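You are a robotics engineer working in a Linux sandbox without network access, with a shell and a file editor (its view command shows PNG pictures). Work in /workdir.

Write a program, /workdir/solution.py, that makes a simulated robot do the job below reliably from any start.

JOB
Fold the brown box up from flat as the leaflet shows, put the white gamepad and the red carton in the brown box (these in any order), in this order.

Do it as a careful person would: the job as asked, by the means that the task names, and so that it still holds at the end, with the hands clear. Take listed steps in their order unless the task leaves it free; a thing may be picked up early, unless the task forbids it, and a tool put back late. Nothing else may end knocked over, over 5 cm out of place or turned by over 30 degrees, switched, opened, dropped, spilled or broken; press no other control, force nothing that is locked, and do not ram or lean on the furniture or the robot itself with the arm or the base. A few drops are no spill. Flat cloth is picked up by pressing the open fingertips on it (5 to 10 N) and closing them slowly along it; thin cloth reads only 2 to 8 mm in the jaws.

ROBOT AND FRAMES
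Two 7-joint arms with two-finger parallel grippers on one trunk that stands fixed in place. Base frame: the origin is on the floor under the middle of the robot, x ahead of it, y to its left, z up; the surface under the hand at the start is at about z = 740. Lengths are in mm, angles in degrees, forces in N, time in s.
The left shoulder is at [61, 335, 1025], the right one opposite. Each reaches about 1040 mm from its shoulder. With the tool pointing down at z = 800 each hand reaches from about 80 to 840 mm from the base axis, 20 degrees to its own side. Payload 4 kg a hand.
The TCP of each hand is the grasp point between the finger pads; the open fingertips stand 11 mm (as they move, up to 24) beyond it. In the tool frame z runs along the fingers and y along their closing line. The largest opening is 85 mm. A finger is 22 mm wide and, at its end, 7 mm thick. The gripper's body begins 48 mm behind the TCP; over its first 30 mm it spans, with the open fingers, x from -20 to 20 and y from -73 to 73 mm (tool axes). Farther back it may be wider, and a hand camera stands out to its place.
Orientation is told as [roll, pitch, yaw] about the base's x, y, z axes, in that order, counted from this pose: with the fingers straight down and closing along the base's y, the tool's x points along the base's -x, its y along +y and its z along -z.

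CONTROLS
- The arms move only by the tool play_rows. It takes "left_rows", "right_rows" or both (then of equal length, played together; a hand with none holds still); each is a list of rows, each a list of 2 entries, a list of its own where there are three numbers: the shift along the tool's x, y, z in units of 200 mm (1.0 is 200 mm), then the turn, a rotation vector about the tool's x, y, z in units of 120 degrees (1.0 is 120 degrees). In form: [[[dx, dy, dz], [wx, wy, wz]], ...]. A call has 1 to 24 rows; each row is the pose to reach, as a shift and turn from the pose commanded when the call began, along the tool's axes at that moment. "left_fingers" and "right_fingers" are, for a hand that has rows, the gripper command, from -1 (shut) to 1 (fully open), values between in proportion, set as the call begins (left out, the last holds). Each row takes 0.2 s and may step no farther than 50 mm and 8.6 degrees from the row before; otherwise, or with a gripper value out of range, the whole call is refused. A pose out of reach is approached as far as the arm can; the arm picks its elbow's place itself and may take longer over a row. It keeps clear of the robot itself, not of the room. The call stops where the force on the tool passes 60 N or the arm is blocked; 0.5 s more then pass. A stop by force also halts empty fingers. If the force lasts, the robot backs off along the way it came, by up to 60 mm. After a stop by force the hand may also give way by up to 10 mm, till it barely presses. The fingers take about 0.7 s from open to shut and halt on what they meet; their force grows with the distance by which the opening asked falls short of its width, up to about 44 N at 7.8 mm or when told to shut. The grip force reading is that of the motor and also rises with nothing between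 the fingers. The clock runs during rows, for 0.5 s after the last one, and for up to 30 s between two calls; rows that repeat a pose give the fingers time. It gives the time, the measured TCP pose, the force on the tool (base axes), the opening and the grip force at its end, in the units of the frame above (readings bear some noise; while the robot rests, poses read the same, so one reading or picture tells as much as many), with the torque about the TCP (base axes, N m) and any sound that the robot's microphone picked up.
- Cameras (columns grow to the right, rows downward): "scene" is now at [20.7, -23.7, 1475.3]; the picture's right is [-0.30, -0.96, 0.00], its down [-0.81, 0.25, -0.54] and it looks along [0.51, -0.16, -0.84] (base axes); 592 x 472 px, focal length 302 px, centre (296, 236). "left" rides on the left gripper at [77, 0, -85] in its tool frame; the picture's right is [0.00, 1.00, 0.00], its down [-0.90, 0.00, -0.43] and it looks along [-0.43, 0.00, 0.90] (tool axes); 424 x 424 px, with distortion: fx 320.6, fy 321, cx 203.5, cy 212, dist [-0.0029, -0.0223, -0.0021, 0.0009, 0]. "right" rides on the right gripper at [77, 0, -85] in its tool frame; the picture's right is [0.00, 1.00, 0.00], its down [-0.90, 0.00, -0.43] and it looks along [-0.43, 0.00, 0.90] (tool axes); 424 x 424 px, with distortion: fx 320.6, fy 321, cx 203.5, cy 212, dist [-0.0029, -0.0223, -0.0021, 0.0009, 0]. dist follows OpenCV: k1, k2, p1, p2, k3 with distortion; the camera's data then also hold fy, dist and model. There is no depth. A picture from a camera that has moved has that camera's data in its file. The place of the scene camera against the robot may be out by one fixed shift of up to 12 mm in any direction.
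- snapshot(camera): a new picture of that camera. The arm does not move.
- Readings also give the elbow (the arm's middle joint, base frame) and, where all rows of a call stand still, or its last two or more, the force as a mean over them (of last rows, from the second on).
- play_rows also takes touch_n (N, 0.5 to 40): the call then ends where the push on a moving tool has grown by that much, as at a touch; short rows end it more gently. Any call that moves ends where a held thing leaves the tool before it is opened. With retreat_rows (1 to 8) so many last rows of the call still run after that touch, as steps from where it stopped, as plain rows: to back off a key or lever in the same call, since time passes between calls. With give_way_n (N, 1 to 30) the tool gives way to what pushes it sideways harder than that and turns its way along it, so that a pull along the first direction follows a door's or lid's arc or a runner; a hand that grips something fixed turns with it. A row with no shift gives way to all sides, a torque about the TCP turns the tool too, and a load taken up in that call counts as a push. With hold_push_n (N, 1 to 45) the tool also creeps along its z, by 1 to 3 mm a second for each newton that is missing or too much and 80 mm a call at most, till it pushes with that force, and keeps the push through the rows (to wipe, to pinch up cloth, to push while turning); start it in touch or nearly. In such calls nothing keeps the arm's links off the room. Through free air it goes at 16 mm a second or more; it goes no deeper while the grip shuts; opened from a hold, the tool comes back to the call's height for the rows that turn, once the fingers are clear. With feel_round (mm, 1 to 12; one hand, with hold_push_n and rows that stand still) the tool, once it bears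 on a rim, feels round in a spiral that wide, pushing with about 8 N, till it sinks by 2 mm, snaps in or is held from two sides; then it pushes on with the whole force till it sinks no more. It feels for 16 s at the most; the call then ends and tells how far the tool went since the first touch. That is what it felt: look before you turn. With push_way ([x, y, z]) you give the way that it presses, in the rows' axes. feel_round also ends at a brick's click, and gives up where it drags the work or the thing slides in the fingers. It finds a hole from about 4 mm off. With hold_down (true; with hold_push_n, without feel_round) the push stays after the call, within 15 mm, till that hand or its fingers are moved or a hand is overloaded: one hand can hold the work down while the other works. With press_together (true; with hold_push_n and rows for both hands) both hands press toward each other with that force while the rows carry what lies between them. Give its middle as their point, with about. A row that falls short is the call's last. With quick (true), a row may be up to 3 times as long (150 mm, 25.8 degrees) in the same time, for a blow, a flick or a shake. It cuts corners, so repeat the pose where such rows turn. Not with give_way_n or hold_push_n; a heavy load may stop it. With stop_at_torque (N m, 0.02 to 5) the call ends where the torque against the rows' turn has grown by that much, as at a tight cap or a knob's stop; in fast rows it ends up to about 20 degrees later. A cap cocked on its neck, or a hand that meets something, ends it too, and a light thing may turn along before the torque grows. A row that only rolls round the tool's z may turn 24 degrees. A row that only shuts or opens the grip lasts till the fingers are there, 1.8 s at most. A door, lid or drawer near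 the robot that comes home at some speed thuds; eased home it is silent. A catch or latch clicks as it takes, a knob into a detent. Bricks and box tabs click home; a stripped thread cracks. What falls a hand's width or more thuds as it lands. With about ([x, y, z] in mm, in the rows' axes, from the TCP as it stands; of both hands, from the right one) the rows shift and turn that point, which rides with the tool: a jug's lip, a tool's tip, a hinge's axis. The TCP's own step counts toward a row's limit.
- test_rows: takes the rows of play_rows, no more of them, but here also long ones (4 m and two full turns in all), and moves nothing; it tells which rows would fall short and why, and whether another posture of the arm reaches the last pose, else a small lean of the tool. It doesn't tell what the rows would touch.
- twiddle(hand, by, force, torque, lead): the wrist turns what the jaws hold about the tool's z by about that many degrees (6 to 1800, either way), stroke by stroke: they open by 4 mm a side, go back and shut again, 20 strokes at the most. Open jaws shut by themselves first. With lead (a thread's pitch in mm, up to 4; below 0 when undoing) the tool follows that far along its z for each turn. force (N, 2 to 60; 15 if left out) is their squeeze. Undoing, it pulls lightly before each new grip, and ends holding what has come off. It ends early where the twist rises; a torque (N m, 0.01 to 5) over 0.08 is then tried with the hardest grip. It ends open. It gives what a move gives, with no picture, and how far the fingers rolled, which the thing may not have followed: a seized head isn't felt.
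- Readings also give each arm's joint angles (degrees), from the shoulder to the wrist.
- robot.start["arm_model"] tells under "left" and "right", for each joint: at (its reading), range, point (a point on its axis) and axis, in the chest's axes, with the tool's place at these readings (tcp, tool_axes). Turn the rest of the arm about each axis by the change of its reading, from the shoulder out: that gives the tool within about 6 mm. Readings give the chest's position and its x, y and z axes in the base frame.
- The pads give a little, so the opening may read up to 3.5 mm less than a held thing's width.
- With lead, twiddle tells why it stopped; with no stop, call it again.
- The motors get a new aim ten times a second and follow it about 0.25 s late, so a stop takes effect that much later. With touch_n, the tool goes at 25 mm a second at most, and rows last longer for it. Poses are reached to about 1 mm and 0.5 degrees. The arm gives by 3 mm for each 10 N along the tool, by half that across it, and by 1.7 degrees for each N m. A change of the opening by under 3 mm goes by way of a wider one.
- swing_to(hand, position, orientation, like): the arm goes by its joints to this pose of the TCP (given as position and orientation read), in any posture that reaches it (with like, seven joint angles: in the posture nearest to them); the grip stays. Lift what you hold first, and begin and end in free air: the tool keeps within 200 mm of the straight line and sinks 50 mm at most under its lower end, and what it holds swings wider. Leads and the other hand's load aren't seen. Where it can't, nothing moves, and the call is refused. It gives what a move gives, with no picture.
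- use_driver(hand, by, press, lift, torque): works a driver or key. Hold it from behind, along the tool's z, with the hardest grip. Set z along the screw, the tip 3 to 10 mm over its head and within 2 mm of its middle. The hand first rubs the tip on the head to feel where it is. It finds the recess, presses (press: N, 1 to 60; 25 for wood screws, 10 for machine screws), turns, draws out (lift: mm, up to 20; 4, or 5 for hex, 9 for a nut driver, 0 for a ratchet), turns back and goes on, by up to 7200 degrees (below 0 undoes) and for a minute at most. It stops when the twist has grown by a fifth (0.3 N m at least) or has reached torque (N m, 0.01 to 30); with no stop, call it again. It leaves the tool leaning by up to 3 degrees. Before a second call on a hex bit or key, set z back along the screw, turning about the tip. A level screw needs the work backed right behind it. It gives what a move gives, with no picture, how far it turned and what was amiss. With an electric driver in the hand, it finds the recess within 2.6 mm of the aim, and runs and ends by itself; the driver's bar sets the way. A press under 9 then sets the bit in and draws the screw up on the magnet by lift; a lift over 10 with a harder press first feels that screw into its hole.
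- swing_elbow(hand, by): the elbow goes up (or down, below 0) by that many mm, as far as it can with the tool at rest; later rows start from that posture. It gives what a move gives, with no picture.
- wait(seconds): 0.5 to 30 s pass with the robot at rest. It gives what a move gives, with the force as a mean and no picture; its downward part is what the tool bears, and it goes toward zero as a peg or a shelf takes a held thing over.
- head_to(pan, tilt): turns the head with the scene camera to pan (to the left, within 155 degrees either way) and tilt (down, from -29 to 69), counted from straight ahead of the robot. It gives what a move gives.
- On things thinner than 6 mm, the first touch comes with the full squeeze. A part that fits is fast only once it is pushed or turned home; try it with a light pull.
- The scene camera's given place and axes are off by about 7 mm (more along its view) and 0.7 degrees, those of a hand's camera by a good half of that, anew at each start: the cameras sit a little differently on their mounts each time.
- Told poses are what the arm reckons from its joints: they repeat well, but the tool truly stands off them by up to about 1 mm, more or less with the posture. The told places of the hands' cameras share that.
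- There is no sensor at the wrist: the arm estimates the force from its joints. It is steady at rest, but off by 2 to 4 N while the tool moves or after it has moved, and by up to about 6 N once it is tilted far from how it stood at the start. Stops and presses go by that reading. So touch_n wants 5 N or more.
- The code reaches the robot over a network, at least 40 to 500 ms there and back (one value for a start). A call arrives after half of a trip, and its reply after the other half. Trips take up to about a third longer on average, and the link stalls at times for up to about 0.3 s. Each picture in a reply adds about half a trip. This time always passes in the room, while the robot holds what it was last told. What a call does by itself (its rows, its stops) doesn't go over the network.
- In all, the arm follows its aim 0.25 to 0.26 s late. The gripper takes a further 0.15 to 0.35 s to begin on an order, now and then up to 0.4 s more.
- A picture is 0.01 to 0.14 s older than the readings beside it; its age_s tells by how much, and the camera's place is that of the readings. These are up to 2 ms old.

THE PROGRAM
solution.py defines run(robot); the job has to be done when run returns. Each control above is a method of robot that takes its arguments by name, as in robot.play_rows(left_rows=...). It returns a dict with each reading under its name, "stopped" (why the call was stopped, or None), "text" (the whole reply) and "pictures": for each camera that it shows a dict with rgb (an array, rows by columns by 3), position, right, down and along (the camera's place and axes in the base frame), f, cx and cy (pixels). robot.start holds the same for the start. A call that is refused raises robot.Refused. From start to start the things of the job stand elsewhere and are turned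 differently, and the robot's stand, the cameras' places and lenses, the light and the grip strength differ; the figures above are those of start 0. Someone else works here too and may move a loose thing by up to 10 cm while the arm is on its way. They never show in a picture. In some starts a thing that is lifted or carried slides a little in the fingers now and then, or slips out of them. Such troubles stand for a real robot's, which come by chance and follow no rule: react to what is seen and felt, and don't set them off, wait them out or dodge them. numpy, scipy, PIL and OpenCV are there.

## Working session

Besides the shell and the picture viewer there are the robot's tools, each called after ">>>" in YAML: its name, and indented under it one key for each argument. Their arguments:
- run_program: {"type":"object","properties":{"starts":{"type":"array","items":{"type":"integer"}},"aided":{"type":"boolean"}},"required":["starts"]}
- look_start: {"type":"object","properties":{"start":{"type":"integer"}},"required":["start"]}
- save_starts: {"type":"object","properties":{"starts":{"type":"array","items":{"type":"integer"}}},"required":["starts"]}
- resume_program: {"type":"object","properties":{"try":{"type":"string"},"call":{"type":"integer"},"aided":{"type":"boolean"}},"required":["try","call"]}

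Start 0 reads:
time_s: 0.0
left_position: [537.1, 81.7, 996.5]
left_orientation: [0.0, 0.0, 0.0]
left_contact_force: [0.0, 0.0, 0.0]
left_wrist_torque: [0.0, 0.0, 0.0]
left_grip_width: 85.2
left_grip_force: 0.0
left_joint angles: [12.3, 36.4, -28.7, 68.8, 16.9, 78.8, 140.5]
left_elbow: [302.8, 283.0, 1364.9]
right_position: [341.1, -308.4, 1072.8]
right_orientation: [0.0, 0.0, -0.1]
right_contact_force: [0.0, 0.0, 0.0]
right_wrist_torque: [0.0, 0.0, 0.0]
right_grip_width: 85.2
right_grip_force: 0.1
right_joint angles: [-106.3, -36.5, -61.8, 103.7, -31.8, 94.8, -133.0]
right_elbow: [123.0, -83.0, 1360.0]
chest position: [0.2, -0.2, 1024.8]
chest axes: [[1.0, 0.0, 0.0], [0.0, 1.0, 0.0], [0.0, 0.0, 1.0]]
head pan, tilt: [-17.2, 57.5]
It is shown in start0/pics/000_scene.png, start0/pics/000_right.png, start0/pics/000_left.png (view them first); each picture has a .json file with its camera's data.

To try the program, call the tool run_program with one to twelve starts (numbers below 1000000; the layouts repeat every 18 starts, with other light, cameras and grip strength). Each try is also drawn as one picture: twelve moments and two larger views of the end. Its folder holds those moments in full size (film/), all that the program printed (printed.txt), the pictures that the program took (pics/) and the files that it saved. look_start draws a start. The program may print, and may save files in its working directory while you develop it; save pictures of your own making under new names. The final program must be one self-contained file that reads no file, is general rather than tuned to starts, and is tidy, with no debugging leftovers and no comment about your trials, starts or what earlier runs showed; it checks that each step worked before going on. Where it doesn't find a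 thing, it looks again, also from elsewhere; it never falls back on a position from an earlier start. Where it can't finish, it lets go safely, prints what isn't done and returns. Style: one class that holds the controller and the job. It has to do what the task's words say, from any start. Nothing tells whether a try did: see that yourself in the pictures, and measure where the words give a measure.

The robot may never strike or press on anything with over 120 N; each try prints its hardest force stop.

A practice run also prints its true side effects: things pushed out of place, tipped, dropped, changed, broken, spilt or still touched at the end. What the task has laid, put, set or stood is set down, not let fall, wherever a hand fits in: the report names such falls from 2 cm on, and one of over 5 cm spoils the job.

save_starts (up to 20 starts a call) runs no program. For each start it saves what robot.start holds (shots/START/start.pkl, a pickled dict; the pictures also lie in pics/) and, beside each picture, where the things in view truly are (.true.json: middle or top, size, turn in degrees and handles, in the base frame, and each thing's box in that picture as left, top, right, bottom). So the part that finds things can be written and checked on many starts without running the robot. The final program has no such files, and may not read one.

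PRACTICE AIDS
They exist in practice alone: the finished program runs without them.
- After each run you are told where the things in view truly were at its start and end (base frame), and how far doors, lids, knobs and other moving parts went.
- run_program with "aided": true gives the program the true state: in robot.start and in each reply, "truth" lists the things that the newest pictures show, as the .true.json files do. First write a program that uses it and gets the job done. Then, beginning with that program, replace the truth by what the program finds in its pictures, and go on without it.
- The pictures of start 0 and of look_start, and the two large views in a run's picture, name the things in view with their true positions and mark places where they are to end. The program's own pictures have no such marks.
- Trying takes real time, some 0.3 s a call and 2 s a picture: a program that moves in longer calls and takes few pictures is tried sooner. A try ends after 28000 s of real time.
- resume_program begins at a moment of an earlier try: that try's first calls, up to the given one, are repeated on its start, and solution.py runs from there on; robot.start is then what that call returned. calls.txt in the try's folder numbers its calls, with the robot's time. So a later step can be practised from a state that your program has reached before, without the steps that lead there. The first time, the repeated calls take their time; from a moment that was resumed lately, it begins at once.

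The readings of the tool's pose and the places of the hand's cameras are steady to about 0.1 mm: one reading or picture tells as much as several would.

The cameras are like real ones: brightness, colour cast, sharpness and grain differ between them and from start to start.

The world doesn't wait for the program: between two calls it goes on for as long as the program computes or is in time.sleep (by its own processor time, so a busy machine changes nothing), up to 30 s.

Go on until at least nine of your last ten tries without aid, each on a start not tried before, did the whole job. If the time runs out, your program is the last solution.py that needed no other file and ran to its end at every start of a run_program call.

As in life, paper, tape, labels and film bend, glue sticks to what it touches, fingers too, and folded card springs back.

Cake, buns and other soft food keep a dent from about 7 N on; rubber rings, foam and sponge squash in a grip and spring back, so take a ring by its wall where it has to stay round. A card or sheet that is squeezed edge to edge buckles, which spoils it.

```bash
cd /workdir; ls -laR . | head -50; cat start0/pics/*.json; nproc; free -g
```

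```text
.:
total 16
drwxr-xr-x  4 agent agent 4096 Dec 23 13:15 .
drwxr-xr-x 22 root  root  4096 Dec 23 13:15 ..
drwxr-xr-x  2 agent agent 4096 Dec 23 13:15 pics
drwxr-xr-x  3 agent agent 4096 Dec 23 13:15 start0

./pics:
total 8
drwxr-xr-x 2 agent agent 4096 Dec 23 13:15 .
drwxr-xr-x 4 agent agent 4096 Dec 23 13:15 ..

./start0:
total 12
drwxr-xr-x 3 agent agent 4096 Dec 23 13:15 .
drwxr-xr-x 4 agent agent 4096 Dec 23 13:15 ..
drwxr-xr-x 2 agent agent 4096 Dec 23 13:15 pics

./start0/pics:
total 944
drwxr-xr-x 2 agent agent   4096 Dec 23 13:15 .
drwxr-xr-x 3 agent agent   4096 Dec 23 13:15 ..
-rw-r--r-- 1 agent agent    271 Jan  1  1970 000_left.json
-rw-r--r-- 1 agent agent 262371 Jan  1  1970 000_left.png
-rw-r--r-- 1 agent agent    274 Jan  1  1970 000_right.json
-rw-r--r-- 1 agent agent 245564 Jan  1  1970 000_right.png
-rw-r--r-- 1 agent agent    196 Jan  1  1970 000_scene.json
-rw-r--r-- 1 agent agent 432606 Jan  1  1970 000_scene.png
{"position": [460.1, 81.6, 1080.9], "right": [0.0008, 1.0, 0.0001], "down": [0.902, -0.0008, 0.4318], "along": [0.4318, -0.0002, -0.902], "f": 320.6, "cx": 203.5, "cy": 212.0, "fy": 321.0, "dist": [-0.0029, -0.0223, -0.0021, 0.0009, 0], "model": "radial", "age_s": 0.021}{"position": [265.0, -308.6, 1156.4], "right": [0.0008, 1.0, 0.0009], "down": [0.9022, -0.0012, 0.4314], "along": [0.4314, 0.0005, -0.9022], "f": 320.6, "cx": 203.5, "cy": 212.0, "fy": 321.0, "dist": [-0.0029, -0.0223, -0.0021, 0.0009, 0], "model": "radial", "age_s": 0.024}{"position": [20.7, -23.7, 1475.3], "right": [-0.2956, -0.9553, 0.0], "down": [-0.8054, 0.2492, -0.5378], "along": [0.5137, -0.1589, -0.8431], "f": 301.9, "cx": 296.0, "cy": 236.0, "age_s": 0.048}2
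               total        used        free      shared  buff/cache   available
Mem:               3           0           3           0           0           3
Swap:              0           0           0
```

View /workdir/start0/pics/000_scene.png

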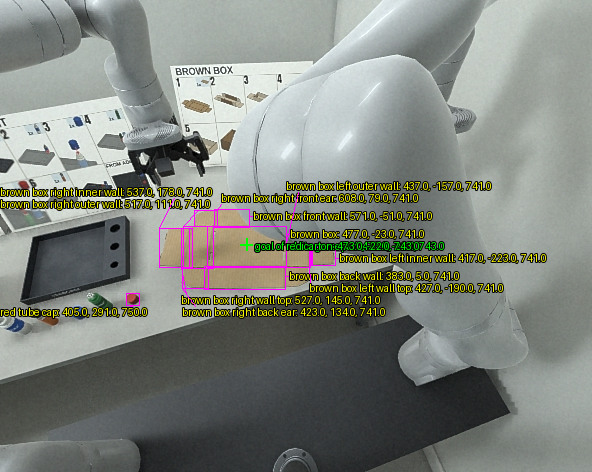

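View /workdir/start0/pics/000_right.png

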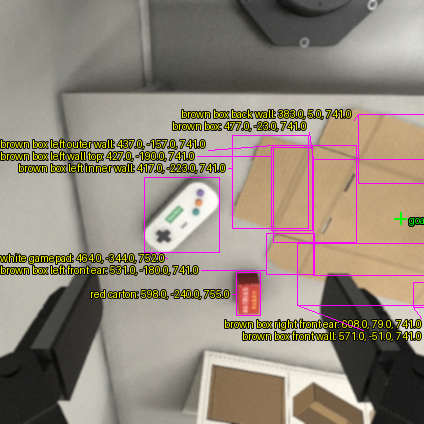

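View /workdir/start0/pics/000_left.png

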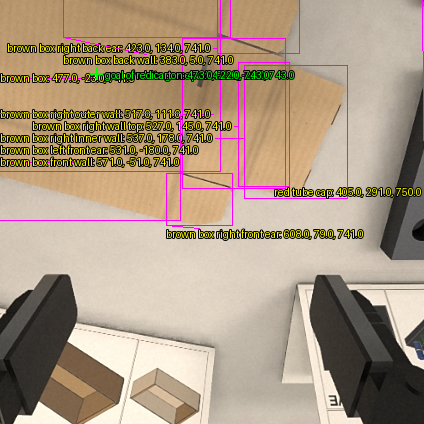

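>>> save_starts:
  starts: [0,1,2,3,4,5,6,7,8,9,10,11,12,13,14,15,16,17]

```text
shots/0: start.pkl, pics/000_scene.true.json, pics/000_right.true.json, pics/000_left.true.json
shots/1: start.pkl, pics/000_scene.true.json, pics/000_right.true.json, pics/000_left.true.json
shots/2: start.pkl, pics/000_scene.true.json, pics/000_right.true.json, pics/000_left.true.json
shots/3: start.pkl, pics/000_scene.true.json, pics/000_right.true.json, pics/000_left.true.json
shots/4: start.pkl, pics/000_scene.true.json, pics/000_right.true.json, pics/000_left.true.json
shots/5: start.pkl, pics/000_scene.true.json, pics/000_right.true.json, pics/000_left.true.json
shots/6: start.pkl, pics/000_scene.true.json, pics/000_right.true.json, pics/000_left.true.json
shots/7: start.pkl, pics/000_scene.true.json, pics/000_right.true.json, pics/000_left.true.json
shots/8: start.pkl, pics/000_scene.true.json, pics/000_right.true.json, pics/000_left.true.json
shots/9: start.pkl, pics/000_scene.true.json, pics/000_right.true.json, pics/000_left.true.json
shots/10: start.pkl, pics/000_scene.true.json, pics/000_right.true.json, pics/000_left.true.json
shots/11: start.pkl, pics/000_scene.true.json, pics/000_right.true.json, pics/000_left.true.json
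shots/12: start.pkl, pics/000_scene.true.json, pics/000_right.true.json, pics/000_left.true.json
shots/13: start.pkl, pics/000_scene.true.json, pics/000_right.true.json, pics/000_left.true.json
shots/14: start.pkl, pics/000_scene.true.json, pics/000_right.true.json, pics/000_left.true.json
shots/15: start.pkl, pics/000_scene.true.json, pics/000_right.true.json, pics/000_left.true.json
shots/16: start.pkl, pics/000_scene.true.json, pics/000_right.true.json, pics/000_left.true.json
shots/17: start.pkl, pics/000_scene.true.json, pics/000_right.true.json, pics/000_left.true.json
```

```bash
cd /workdir; ls shots/0/pics; cat shots/0/pics/000_scene.true.json; echo; cat shots/0/pics/000_right.true.json; python3 -c "
import pickle
d=pickle.load(open('shots/0/start.pkl','rb'))
for k,v in d.items():
    if k=='pictures':
        for c in v: print(c,{a:(b if a!='rgb' else b.shape) for a,b in v[c].items()})
    else: print(k,v)
"; python3 -c "import cv2,scipy,numpy,sys; print(cv2.__version__,scipy.__version__,numpy.__version__,sys.version)"; pip list 2>/dev/null
```

```text
000_left.json
000_left.png
000_left.true.json
000_right.json
000_right.png
000_right.true.json
000_scene.json
000_scene.png
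000_scene.true.json
{"time_s": 0.0, "things": [{"name": "brown box", "centre": [477.0, -23.0, 741.0], "size": [216.0, 133.0, 3.0], "yaw": 73.0, "tilt": 0, "foot_top_z": [740.0, 743.0], "box": [207, 226, 286, 267]}, {"name": "white gamepad", "centre": [464.0, -344.0, 752.0], "size": [125.0, 52.0, 24.0], "yaw": 137.0, "tilt": 0, "foot_top_z": [740.0, 764.0]}, {"name": "brown box inside", "top": [473.0, -22.0, 743.0], "size": [172.0, 106.0], "yaw": 73.0}, {"name": "red carton", "centre": [598.0, -240.0, 755.0], "size": [60.0, 34.0, 31.0], "yaw": -177.0, "tilt": 0, "foot_top_z": [740.0, 771.0]}, {"name": "brown box right outer wall", "centre": [517.0, 111.0, 741.0], "moves": "turns", "axis": [0.96, -0.29, 0.0], "pivot": [508.0, 81.0, 741.0], "now": 0.0, "shut_open": [90.0, 0.0], "box": [183, 226, 213, 268]}, {"name": "brown box right wall top", "centre": [527.0, 145.0, 741.0], "moves": "turns", "axis": [0.96, -0.29, 0.0], "pivot": [526.0, 141.0, 741.0], "now": 0.0, "shut_open": [90.0, 0.0], "box": [181, 228, 192, 267]}, {"name": "brown box right front ear", "centre": [608.0, 79.0, 741.0], "handles": [[612.0, 103.0, 741.0]], "moves": "turns", "axis": [0.96, -0.29, 0.0], "pivot": [602.0, 49.0, 741.0], "now": 0.0, "shut_open": [90.0, 0.0], "box": [194, 210, 217, 226]}, {"name": "brown box right inner wall", "centre": [537.0, 178.0, 741.0], "handles": [[544.0, 200.0, 741.0]], "moves": "turns", "axis": [0.96, -0.29, 0.0], "pivot": [528.0, 148.0, 741.0], "now": 0.0, "shut_open": [90.0, 0.0], "box": [159, 228, 189, 267]}, {"name": "brown box right back ear", "centre": [423.0, 134.0, 741.0], "handles": [[434.0, 156.0, 741.0]], "moves": "turns", "axis": [0.96, -0.29, 0.0], "pivot": [412.0, 106.0, 741.0], "now": 0.0, "shut_open": [90.0, 0.0], "box": [182, 268, 208, 288]}, {"name": "brown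 box front wall", "centre": [571.0, -51.0, 741.0], "moves": "turns", "axis": [-0.29, -0.96, 0.0], "pivot": [541.0, -42.0, 741.0], "now": 0.0, "shut_open": [90.0, 0.0], "box": [214, 209, 249, 227]}, {"name": "brown box back wall", "centre": [383.0, 5.0, 741.0], "moves": "turns", "axis": [0.29, 0.96, 0.0], "pivot": [413.0, -4.0, 741.0], "now": 0.0, "shut_open": [90.0, 0.0], "box": [204, 266, 285, 289]}, {"name": "red tube cap", "centre": [405.0, 291.0, 750.0], "size": [25.0, 25.0, 20.0], "yaw": 90.0, "tilt": 0, "foot_top_z": [740.0, 760.0], "box": [126, 293, 139, 305]}, {"name": "brown box left inner wall", "centre": [417.0, -223.0, 741.0], "handles": [[410.0, -246.0, 741.0]], "moves": "turns", "axis": [-0.96, 0.29, 0.0], "pivot": [426.0, -194.0, 741.0], "now": 0.0, "shut_open": [90.0, 0.0], "box": [311, 247, 335, 265]}, {"name": "brown box left wall top", "centre": [427.0, -190.0, 741.0], "moves": "turns", "axis": [-0.96, 0.29, 0.0], "pivot": [428.0, -187.0, 741.0], "now": 0.0, "shut_open": [90.0, 0.0], "box": [309, 247, 312, 265]}, {"name": "brown box left outer wall", "centre": [437.0, -157.0, 741.0], "moves": "turns", "axis": [-0.96, 0.29, 0.0], "pivot": [446.0, -127.0, 741.0], "now": 0.0, "shut_open": [90.0, 0.0], "box": [286, 243, 310, 267]}, {"name": "brown box left front ear", "centre": [531.0, -180.0, 741.0], "handles": [[520.0, -202.0, 741.0]], "moves": "turns", "axis": [-0.96, 0.29, 0.0], "pivot": [542.0, -152.0, 741.0], "now": 0.0, "shut_open": [90.0, 0.0]}]}
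{"time_s": 0.0, "things": [{"name": "brown box", "centre": [477.0, -23.0, 741.0], "size": [216.0, 133.0, 3.0], "yaw": 73.0, "tilt": 0, "foot_top_z": [740.0, 743.0], "box": [313, 159, 430, 275]}, {"name": "white gamepad", "centre": [464.0, -344.0, 752.0], "size": [125.0, 52.0, 24.0], "yaw": 137.0, "tilt": 0, "foot_top_z": [740.0, 764.0], "box": [144, 177, 219, 252]}, {"name": "brown box inside", "top": [473.0, -22.0, 743.0], "size": [172.0, 106.0], "yaw": 73.0}, {"name": "red carton", "centre": [598.0, -240.0, 755.0], "size": [60.0, 34.0, 31.0], "yaw": -177.0, "tilt": 0, "foot_top_z": [740.0, 771.0], "box": [236, 272, 260, 315]}, {"name": "brown box right outer wall", "centre": [517.0, 111.0, 741.0], "moves": "turns", "axis": [0.96, -0.29, 0.0], "pivot": [508.0, 81.0, 741.0], "now": 0.0, "shut_open": [90.0, 0.0]}, {"name": "brown box right wall top", "centre": [527.0, 145.0, 741.0], "moves": "turns", "axis": [0.96, -0.29, 0.0], "pivot": [526.0, 141.0, 741.0], "now": 0.0, "shut_open": [90.0, 0.0]}, {"name": "brown box right front ear", "centre": [608.0, 79.0, 741.0], "handles": [[612.0, 103.0, 741.0]], "moves": "turns", "axis": [0.96, -0.29, 0.0], "pivot": [602.0, 49.0, 741.0], "now": 0.0, "shut_open": [90.0, 0.0], "box": [413, 282, 429, 307]}, {"name": "brown box right inner wall", "centre": [537.0, 178.0, 741.0], "handles": [[544.0, 200.0, 741.0]], "moves": "turns", "axis": [0.96, -0.29, 0.0], "pivot": [528.0, 148.0, 741.0], "now": 0.0, "shut_open": [90.0, 0.0]}, {"name": "brown box right back ear", "centre": [423.0, 134.0, 741.0], "handles": [[434.0, 156.0, 741.0]], "moves": "turns", "axis": [0.96, -0.29, 0.0], "pivot": [412.0, 106.0, 741.0], "now": 0.0, "shut_open": [90.0, 0.0]}, {"name": "brown box front wall", "centre": [571.0, -51.0, 741.0], "moves": "turns", "axis":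 [-0.29, -0.96, 0.0], "pivot": [541.0, -42.0, 741.0], "now": 0.0, "shut_open": [90.0, 0.0], "box": [297, 243, 430, 305]}, {"name": "brown box back wall", "centre": [383.0, 5.0, 741.0], "moves": "turns", "axis": [0.29, 0.96, 0.0], "pivot": [413.0, -4.0, 741.0], "now": 0.0, "shut_open": [90.0, 0.0], "box": [358, 114, 430, 183]}, {"name": "red tube cap", "centre": [405.0, 291.0, 750.0], "size": [25.0, 25.0, 20.0], "yaw": 90.0, "tilt": 0, "foot_top_z": [740.0, 760.0]}, {"name": "brown box left inner wall", "centre": [417.0, -223.0, 741.0], "handles": [[410.0, -246.0, 741.0]], "moves": "turns", "axis": [-0.96, 0.29, 0.0], "pivot": [426.0, -194.0, 741.0], "now": 0.0, "shut_open": [90.0, 0.0], "box": [232, 135, 308, 228]}, {"name": "brown box left wall top", "centre": [427.0, -190.0, 741.0], "moves": "turns", "axis": [-0.96, 0.29, 0.0], "pivot": [428.0, -187.0, 741.0], "now": 0.0, "shut_open": [90.0, 0.0], "box": [271, 147, 312, 230]}, {"name": "brown box left outer wall", "centre": [437.0, -157.0, 741.0], "moves": "turns", "axis": [-0.96, 0.29, 0.0], "pivot": [446.0, -127.0, 741.0], "now": 0.0, "shut_open": [90.0, 0.0], "box": [273, 145, 356, 242]}, {"name": "brown box left front ear", "centre": [531.0, -180.0, 741.0], "handles": [[520.0, -202.0, 741.0]], "moves": "turns", "axis": [-0.96, 0.29, 0.0], "pivot": [542.0, -152.0, 741.0], "now": 0.0, "shut_open": [90.0, 0.0], "box": [266, 233, 314, 274]}]}stopped None
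text time_s: 0.0
left_position: [537.1, 81.7, 996.5]
left_orientation: [0.0, 0.0, 0.0]
left_contact_force: [0.0, 0.0, 0.0]
left_wrist_torque: [0.0, 0.0, 0.0]
left_grip_width: 85.2
left_grip_force: 0.0
left_joint angles: [12.3, 36.4, -28.7, 68.8, 16.9, 78.8, 140.5]
left_elbow: [302.8, 283.0, 1364.9]
right_position: [341.1, -308.4, 1072.8]
right_orientation: [0.0, 0.0, -0.1]
right_contact_force: [0.0, 0.0, 0.0]
right_wrist_torque: [0.0, 0.0, 0.0]
right_grip_width: 85.2
right_grip_force: 0.1
right_joint angles: [-106.3, -36.5, -61.8, 103.7, -31.8, 94.8, -133.0]
right_elbow: [123.0, -83.0, 1360.0]
chest position: [0.2, -0.2, 1024.8]
chest axes: [[1.0, 0.0, 0.0], [0.0, 1.0, 0.0], [0.0, 0.0, 1.0]]
head pan, tilt: [-17.2, 57.5]
time_s 0.0
left_position [537.1, 81.7, 996.5]
left_orientation [0.0, 0.0, 0.0]
left_contact_force [0.0, 0.0, 0.0]
left_wrist_torque [0.0, 0.0, 0.0]
left_grip_width 85.2
left_grip_force 0.0
left_joint angles [12.3, 36.4, -28.7, 68.8, 16.9, 78.8, 140.5]
left_elbow [302.8, 283.0, 1364.9]
right_position [341.1, -308.4, 1072.8]
right_orientation [0.0, 0.0, -0.1]
right_contact_force [0.0, 0.0, 0.0]
right_wrist_torque [0.0, 0.0, 0.0]
right_grip_width 85.2
right_grip_force 0.1
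right_joint angles [-106.3, -36.5, -61.8, 103.7, -31.8, 94.8, -133.0]
right_elbow [123.0, -83.0, 1360.0]
chest position [0.2, -0.2, 1024.8]
chest axes [[1.0, 0.0, 0.0], [0.0, 1.0, 0.0], [0.0, 0.0, 1.0]]
head pan, tilt [-17.2, 57.5]
scene {'position': array([  20.7,  -23.7, 1475.3]), 'right': array([-0.2956, -0.9553,  0.    ]), 'down': array([-0.8054,  0.2492, -0.5378]), 'along': array([ 0.5137, -0.1589, -0.8431]), 'f': 301.9, 'cx': 296.0, 'cy': 236.0, 'age_s': 0.048, 'rgb': (472, 592, 3)}
right {'position': array([ 265. , -308.6, 1156.4]), 'right': array([8.e-04, 1.e+00, 9.e-04]), 'down': array([ 0.9022, -0.0012,  0.4314]), 'along': array([ 4.314e-01,  5.000e-04, -9.022e-01]), 'f': 320.6, 'cx': 203.5, 'cy': 212.0, 'fy': 321.0, 'dist': array([-0.0029, -0.0223, -0.0021,  0.0009,  0.    ]), 'model': 'radial', 'age_s': 0.024, 'rgb': (424, 424, 3)}
left {'position': array([ 460.1,   81.6, 1080.9]), 'right': array([8.e-04, 1.e+00, 1.e-04]), 'down': array([ 9.020e-01, -8.000e-04,  4.318e-01]), 'along': array([ 4.318e-01, -2.000e-04, -9.020e-01]), 'f': 320.6, 'cx': 203.5, 'cy': 212.0, 'fy': 321.0, 'dist': array([-0.0029, -0.0223, -0.0021,  0.0009,  0.    ]), 'model': 'radial', 'age_s': 0.021, 'rgb': (424, 424, 3)}
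arm_model {'left': {'at': [12.34, 36.39, -28.71, 68.8, 16.89, 78.79, 140.55], 'range': [[-175.0, 175.0], [-126.0, 126.0], [-175.0, 175.0], [2.0, 145.0], [-175.0, 175.0], [-117.0, 117.0], [-175.0, 175.0]], 'point': [[60.0, 330.0, -128.4], [61.1, 335.2, 0.0], [184.5, 314.8, 169.3], [302.8, 283.2, 340.5], [456.9, 148.2, 301.9], [537.0, 82.0, 281.3], [536.9, 81.8, 113.9]], 'axis': [[0.0, 0.0, -1.0], [0.2137, 0.9769, 0.0], [0.5796, -0.1268, 0.805], [0.5652, 0.7742, -0.2851], [0.7569, -0.6241, -0.1941], [0.6361, 0.7716, -0.0001], [0.0002, -0.0003, -1.0]], 'slides': [False, False, False, False, False, False, False], 'tcp': [537.0, 81.7, -28.2], 'tool_axes': [[-1.0, 0.0009, -0.0002], [0.0009, 1.0, -0.0003], [0.0002, -0.0003, -1.0]]}, 'right': {'at': [-106.32, -36.49, -61.84, 103.67, -31.76, 94.78, -133.01], 'range': [[-175.0, 175.0], [-126.0, 126.0], [-175.0, 175.0], [2.0, 145.0], [-175.0, 175.0], [-117.0, 117.0], [-175.0, 175.0]], 'point': [[60.0, -330.0, -128.4], [54.8, -328.5, 0.0], [83.9, -206.6, 169.1], [123.2, -83.1, 334.9], [268.9, -231.6, 348.8], [341.0, -308.8, 357.6], [341.1, -308.5, 190.1]], 'axis': [[0.0, 0.0, 1.0], [0.9597, -0.2811, 0.0], [-0.1672, -0.5707, -0.8039], [0.6521, 0.5476, -0.5243], [-0.679, 0.7294, -0.0827], [0.7319, 0.6814, 0.0003], [0.0002, -0.0007, 1.0]], 'slides': [False, False, False, False, False, False, False], 'tcp': [341.0, -308.4, 48.1], 'tool_axes': [[-1.0, 0.001, 0.0002], [0.001, 1.0, 0.0007], [-0.0002, 0.0007, -1.0]]}}
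4.12.0 1.16.1 2.3.5 3.13.15 (main, Aug  5 2026, 12:25:43) [GCC 15.3.0]
```

```bash
cd /workdir; cat > /workdir/summ.py <<'E'
import json,pickle,glob,sys
for s in range(18):
    d=pickle.load(open(f'shots/{s}/start.pkl','rb'))
    t=json.load(open(f'shots/{s}/pics/000_scene.true.json'))['things']
    print('==',s,'L',d['left_position'],d['left_orientation'],'R',d['right_position'],d['right_orientation'],'head',d['head pan, tilt'],'chest',d['chest position'])
    for x in t:
        if 'size' in x: print('   ',x['name'],x.get('centre',x.get('top')),x['size'],x['yaw'],x.get('foot_top_z'))
E
python3 summ.py
python3 -c "
from PIL import Image
for k in range(2):
    im=Image.new('RGB',(592*3,472*3))
    for i in range(9):
        im.paste(Image.open(f'shots/{k*9+i}/pics/000_scene.png'),((i%3)*592,(i//3)*472))
    im.save(f'pics/scenes{k}.png')
"
```

```text
== 0 L [537.1, 81.7, 996.5] [0.0, 0.0, 0.0] R [341.1, -308.4, 1072.8] [0.0, 0.0, -0.1] head [-17.2, 57.5] chest [0.2, -0.2, 1024.8]
    brown box [477.0, -23.0, 741.0] [216.0, 133.0, 3.0] 73.0 [740.0, 743.0]
    white gamepad [464.0, -344.0, 752.0] [125.0, 52.0, 24.0] 137.0 [740.0, 764.0]
    brown box inside [473.0, -22.0, 743.0] [172.0, 106.0] 73.0 None
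    red carton [598.0, -240.0, 755.0] [60.0, 34.0, 31.0] -177.0 [740.0, 771.0]
    red tube cap [405.0, 291.0, 750.0] [25.0, 25.0, 20.0] 90.0 [740.0, 760.0]
== 1 L [376.9, 7.5, 1011.5] [-0.1, -0.2, 0.0] R [339.7, -311.0, 1020.0] [0.0, -0.1, 0.1] head [-16.7, 56.7] chest [0.1, -0.1, 1024.8]
    brown box [516.0, -27.0, 741.0] [216.0, 133.0, 3.0] 129.0 [740.0, 743.0]
    white gamepad [463.0, -399.0, 752.0] [125.0, 52.0, 24.0] 66.0 [740.0, 764.0]
    brown box inside [513.0, -29.0, 743.0] [172.0, 106.0] 129.0 None
    red carton [578.0, -341.0, 755.0] [60.0, 34.0, 31.0] -172.0 [740.0, 771.0]
    red tube cap [455.0, 291.0, 750.0] [25.0, 25.0, 20.0] 90.0 [740.0, 760.0]
== 2 L [458.8, 32.6, 991.7] [0.0, 0.0, 0.1] R [421.7, -342.5, 976.3] [0.0, 0.0, 0.1] head [-16.3, 56.5] chest [0.1, 0.1, 1024.8]
    brown box [434.0, -15.0, 741.0] [216.0, 133.0, 3.0] -87.0 [740.0, 743.0]
    white gamepad [491.0, -409.0, 752.0] [125.0, 52.0, 24.0] -12.0 [740.0, 764.0]
    brown box inside [438.0, -14.0, 743.0] [172.0, 106.0] -87.0 None
    red carton [642.0, -335.0, 755.0] [60.0, 34.0, 31.0] -66.0 [740.0, 771.0]
== 3 L [532.8, 107.8, 1004.6] [0.0, 0.0, 0.0] R [507.1, -368.3, 1065.2] [-0.1, -0.1, 0.1] head [-14.9, 56.6] chest [0.0, 0.1, 1024.8]
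    brown box [515.0, 51.0, 741.0] [216.0, 133.0, 3.0] 62.0 [740.0, 743.0]
    white gamepad [471.0, -350.0, 752.0] [125.0, 52.0, 24.0] 3.0 [740.0, 764.0]
    brown box inside [511.0, 53.0, 743.0] [172.0, 106.0] 62.0 None
    red carton [589.0, -245.0, 755.0] [60.0, 34.0, 31.0] -131.0 [740.0, 771.0]
    red tube cap [405.0, 291.0, 750.0] [25.0, 25.0, 20.0] 90.0 [740.0, 760.0]
== 4 L [537.7, 77.9, 1025.3] [0.0, 0.0, 0.1] R [496.6, -378.3, 1077.2] [0.0, 0.0, 0.0] head [-8.3, 50.0] chest [0.0, -0.1, 1024.7]
    brown box [626.0, 17.0, 741.0] [216.0, 133.0, 3.0] 81.0 [740.0, 743.0]
    white gamepad [726.0, -367.0, 752.0] [125.0, 52.0, 24.0] 55.0 [740.0, 764.0]
    brown box inside [622.0, 17.0, 743.0] [172.0, 106.0] 81.0 None
    red carton [562.0, -404.0, 755.0] [60.0, 34.0, 31.0] -145.0 [740.0, 771.0]
    red tube cap [605.0, 291.0, 750.0] [25.0, 25.0, 20.0] 90.0 [740.0, 760.0]
    swab tube [605.0, 354.0, 780.0] [24.0, 24.0, 81.0] -90.0 [740.0, 821.0]
== 5 L [373.7, -43.0, 1082.3] [-0.1, 0.0, 0.0] R [315.6, -334.2, 1067.1] [0.1, 0.1, -0.1] head [-15.6, 59.0] chest [-0.0, -0.1, 1024.7]
    brown box [398.0, -155.0, 741.0] [216.0, 133.0, 3.0] 75.0 [740.0, 743.0]
    white gamepad [537.0, -368.0, 752.0] [125.0, 52.0, 24.0] -12.0 [740.0, 764.0]
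    brown box inside [394.0, -154.0, 743.0] [172.0, 106.0] 75.0 None
    red carton [562.0, -180.0, 755.0] [60.0, 34.0, 31.0] -9.0 [740.0, 771.0]
== 6 L [536.3, 88.1, 999.1] [0.0, 0.0, 0.0] R [321.4, -328.8, 1000.4] [0.0, -0.1, 0.1] head [-16.5, 55.5] chest [-0.2, -0.1, 1024.8]
    brown box [513.0, -55.0, 741.0] [216.0, 133.0, 3.0] -94.0 [740.0, 743.0]
    white gamepad [534.0, -390.0, 752.0] [125.0, 52.0, 24.0] -77.0 [740.0, 764.0]
    brown box inside [517.0, -55.0, 743.0] [172.0, 106.0] -94.0 None
    red carton [372.0, -284.0, 755.0] [60.0, 34.0, 31.0] 61.0 [740.0, 771.0]
    red tube cap [405.0, 291.0, 750.0] [25.0, 25.0, 20.0] 90.0 [740.0, 760.0]
== 7 L [457.2, 48.2, 977.0] [0.0, 0.0, 0.0] R [315.7, -335.5, 983.2] [0.0, -0.1, -0.1] head [-21.1, 54.6] chest [-0.0, 0.0, 1025.0]
    brown box [529.0, -48.0, 741.0] [216.0, 133.0, 3.0] 88.0 [740.0, 743.0]
    white gamepad [458.0, -380.0, 752.0] [125.0, 52.0, 24.0] 139.0 [740.0, 764.0]
    brown box inside [525.0, -48.0, 743.0] [172.0, 106.0] 88.0 None
    red carton [585.0, -379.0, 755.0] [60.0, 34.0, 31.0] 45.0 [740.0, 771.0]
    red tube cap [405.0, 291.0, 750.0] [25.0, 25.0, 20.0] 90.0 [740.0, 760.0]
== 8 L [376.0, 3.9, 992.3] [0.0, 0.0, 0.0] R [470.9, -348.2, 1029.0] [0.0, -0.1, 0.1] head [-19.9, 59.4] chest [-0.1, 0.2, 1024.7]
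    brown box [415.0, 9.0, 741.0] [216.0, 133.0, 3.0] -83.0 [740.0, 743.0]
    white gamepad [442.0, -353.0, 752.0] [125.0, 52.0, 24.0] -59.0 [740.0, 764.0]
    brown box inside [418.0, 9.0, 743.0] [172.0, 106.0] -83.0 None
    red carton [546.0, -376.0, 755.0] [60.0, 34.0, 31.0] -76.0 [740.0, 771.0]
== 9 L [374.0, 37.0, 1040.6] [-0.1, -0.1, -0.1] R [417.7, -456.4, 1082.4] [0.0, 0.1, -0.1] head [-19.8, 50.3] chest [0.3, 0.1, 1025.0]
    brown box [637.0, -93.0, 741.0] [216.0, 133.0, 3.0] 107.0 [740.0, 743.0]
    white gamepad [572.0, -384.0, 752.0] [125.0, 52.0, 24.0] -7.0 [740.0, 764.0]
    brown box inside [633.0, -95.0, 743.0] [172.0, 106.0] 107.0 None
    red carton [711.0, -429.0, 755.0] [60.0, 34.0, 31.0] -27.0 [740.0, 771.0]
    red tube cap [505.0, 241.0, 750.0] [25.0, 25.0, 20.0] 90.0 [740.0, 760.0]
    swab tube [505.0, 304.0, 780.0] [24.0, 24.0, 81.0] -90.0 [740.0, 821.0]
== 10 L [376.0, 0.5, 1018.6] [0.0, 0.0, -0.1] R [290.9, -356.4, 1074.7] [0.0, 0.0, 0.0] head [-27.5, 58.9] chest [-0.1, -0.1, 1024.8]
    brown box [415.0, -93.0, 741.0] [216.0, 133.0, 3.0] -98.0 [740.0, 743.0]
    white gamepad [368.0, -397.0, 752.0] [125.0, 52.0, 24.0] 67.0 [740.0, 764.0]
    brown box inside [419.0, -93.0, 743.0] [172.0, 106.0] -98.0 None
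    red carton [564.0, -289.0, 755.0] [60.0, 34.0, 31.0] -141.0 [740.0, 771.0]
    red tube cap [305.0, 241.0, 750.0] [25.0, 25.0, 20.0] 90.0 [740.0, 760.0]
== 11 L [502.5, 503.0, 1035.3] [0.0, 0.0, 0.0] R [482.3, -400.4, 1046.2] [-0.1, 0.1, 0.0] head [-28.9, 54.8] chest [-0.1, -0.2, 1024.8]
    brown box [614.0, -88.0, 741.0] [216.0, 133.0, 3.0] -100.0 [740.0, 743.0]
    white gamepad [493.0, -481.0, 752.0] [125.0, 52.0, 24.0] 165.0 [740.0, 764.0]
    brown box inside [618.0, -89.0, 743.0] [172.0, 106.0] -100.0 None
    red carton [623.0, -443.0, 755.0] [60.0, 34.0, 31.0] -127.0 [740.0, 771.0]
    pocket spray [455.0, 443.0, 783.0] [28.0, 28.0, 86.0] -90.0 [740.0, 826.0]
    dusting brush [455.0, 380.0, 777.0] [21.0, 21.0, 75.0] -90.0 [740.0, 815.0]
    blue spray cap [455.0, 317.0, 753.0] [27.0, 27.0, 27.0] 90.0 [740.0, 767.0]
    swab tube [455.0, 254.0, 780.0] [24.0, 24.0, 81.0] -90.0 [740.0, 821.0]
    black tray [620.0, 325.0, 754.0] [250.0, 200.0, 28.0] -90.0 [740.0, 768.0]
    red tube cap [455.0, 191.0, 750.0] [25.0, 25.0, 20.0] 90.0 [740.0, 760.0]
== 12 L [453.1, 77.9, 1045.0] [0.0, 0.0, 0.0] R [469.9, -414.8, 1038.4] [0.0, -0.1, 0.0] head [-17.0, 59.2] chest [0.1, 0.1, 1024.7]
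    brown box [480.0, 6.0, 741.0] [216.0, 133.0, 3.0] 142.0 [740.0, 743.0]
    white gamepad [447.0, -415.0, 752.0] [125.0, 52.0, 24.0] -28.0 [740.0, 764.0]
    brown box inside [478.0, 3.0, 743.0] [172.0, 106.0] 142.0 None
    red carton [468.0, -309.0, 755.0] [60.0, 34.0, 31.0] -79.0 [740.0, 771.0]
    red tube cap [405.0, 291.0, 750.0] [25.0, 25.0, 20.0] 90.0 [740.0, 760.0]
    swab tube [405.0, 354.0, 780.0] [24.0, 24.0, 81.0] -90.0 [740.0, 821.0]
== 13 L [374.3, 36.0, 1040.4] [0.0, 0.0, -0.1] R [499.1, -334.6, 982.9] [0.1, 0.0, 0.1] head [-13.3, 61.9] chest [-0.0, -0.1, 1024.8]
    brown box [355.0, -5.0, 741.0] [216.0, 133.0, 3.0] -54.0 [740.0, 743.0]
    white gamepad [533.0, -343.0, 752.0] [125.0, 52.0, 24.0] -149.0 [740.0, 764.0]
    brown box inside [358.0, -2.0, 743.0] [172.0, 106.0] -54.0 None
    red carton [288.0, -321.0, 755.0] [60.0, 34.0, 31.0] -147.0 [740.0, 771.0]
== 14 L [521.8, 152.2, 1000.1] [0.0, 0.0, 0.1] R [463.6, -283.4, 1049.7] [0.0, -0.1, 0.1] head [-12.1, 61.8] chest [0.2, -0.1, 1024.8]
    brown box [576.0, 48.0, 741.0] [216.0, 133.0, 3.0] 71.0 [740.0, 743.0]
    white gamepad [655.0, -265.0, 752.0] [125.0, 52.0, 24.0] 9.0 [740.0, 764.0]
    brown box inside [572.0, 49.0, 743.0] [172.0, 106.0] 71.0 None
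    red carton [656.0, -376.0, 755.0] [60.0, 34.0, 31.0] 15.0 [740.0, 771.0]
    red tube cap [505.0, 291.0, 750.0] [25.0, 25.0, 20.0] 90.0 [740.0, 760.0]
    swab tube [505.0, 354.0, 780.0] [24.0, 24.0, 81.0] -90.0 [740.0, 821.0]
== 15 L [450.9, 89.7, 1047.0] [0.0, 0.0, 0.0] R [523.7, -344.6, 980.5] [0.0, 0.0, 0.0] head [-14.9, 52.6] chest [-0.1, -0.1, 1024.9]
    brown box [576.0, -56.0, 741.0] [216.0, 133.0, 3.0] -129.0 [740.0, 743.0]
    white gamepad [632.0, -408.0, 752.0] [125.0, 52.0, 24.0] -125.0 [740.0, 764.0]
    brown box inside [579.0, -58.0, 743.0] [172.0, 106.0] -129.0 None
    red carton [702.0, -245.0, 755.0] [60.0, 34.0, 31.0] 85.0 [740.0, 771.0]
    red tube cap [455.0, 241.0, 750.0] [25.0, 25.0, 20.0] 90.0 [740.0, 760.0]
    swab tube [455.0, 304.0, 780.0] [24.0, 24.0, 81.0] -90.0 [740.0, 821.0]
== 16 L [538.9, 72.9, 1061.3] [0.0, 0.0, 0.2] R [458.8, -389.9, 1051.9] [0.0, -0.1, 0.1] head [-6.2, 58.6] chest [-0.0, -0.0, 1024.7]
    brown box [459.0, -66.0, 741.0] [216.0, 133.0, 3.0] -108.0 [740.0, 743.0]
    white gamepad [443.0, -351.0, 752.0] [125.0, 52.0, 24.0] -21.0 [740.0, 764.0]
    brown box inside [463.0, -67.0, 743.0] [172.0, 106.0] -108.0 None
    red carton [596.0, -336.0, 755.0] [60.0, 34.0, 31.0] 15.0 [740.0, 771.0]
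    card box leaflet [797.0, -87.0, 873.0] [420.0, 193.0, 265.0] -104.0 [740.0, 1005.0]
== 17 L [375.3, 34.0, 1027.4] [0.0, -0.1, 0.0] R [487.0, -343.1, 1053.3] [0.0, 0.0, 0.0] head [-10.8, 55.4] chest [0.0, -0.0, 1025.0]
    brown box [460.0, -36.0, 741.0] [216.0, 133.0, 3.0] 101.0 [740.0, 743.0]
    white gamepad [474.0, -370.0, 752.0] [125.0, 52.0, 24.0] -162.0 [740.0, 764.0]
    brown box inside [456.0, -36.0, 743.0] [172.0, 106.0] 101.0 None
    red carton [639.0, -196.0, 755.0] [60.0, 34.0, 31.0] -37.0 [740.0, 771.0]
    red tube cap [405.0, 291.0, 750.0] [25.0, 25.0, 20.0] 90.0 [740.0, 760.0]
```

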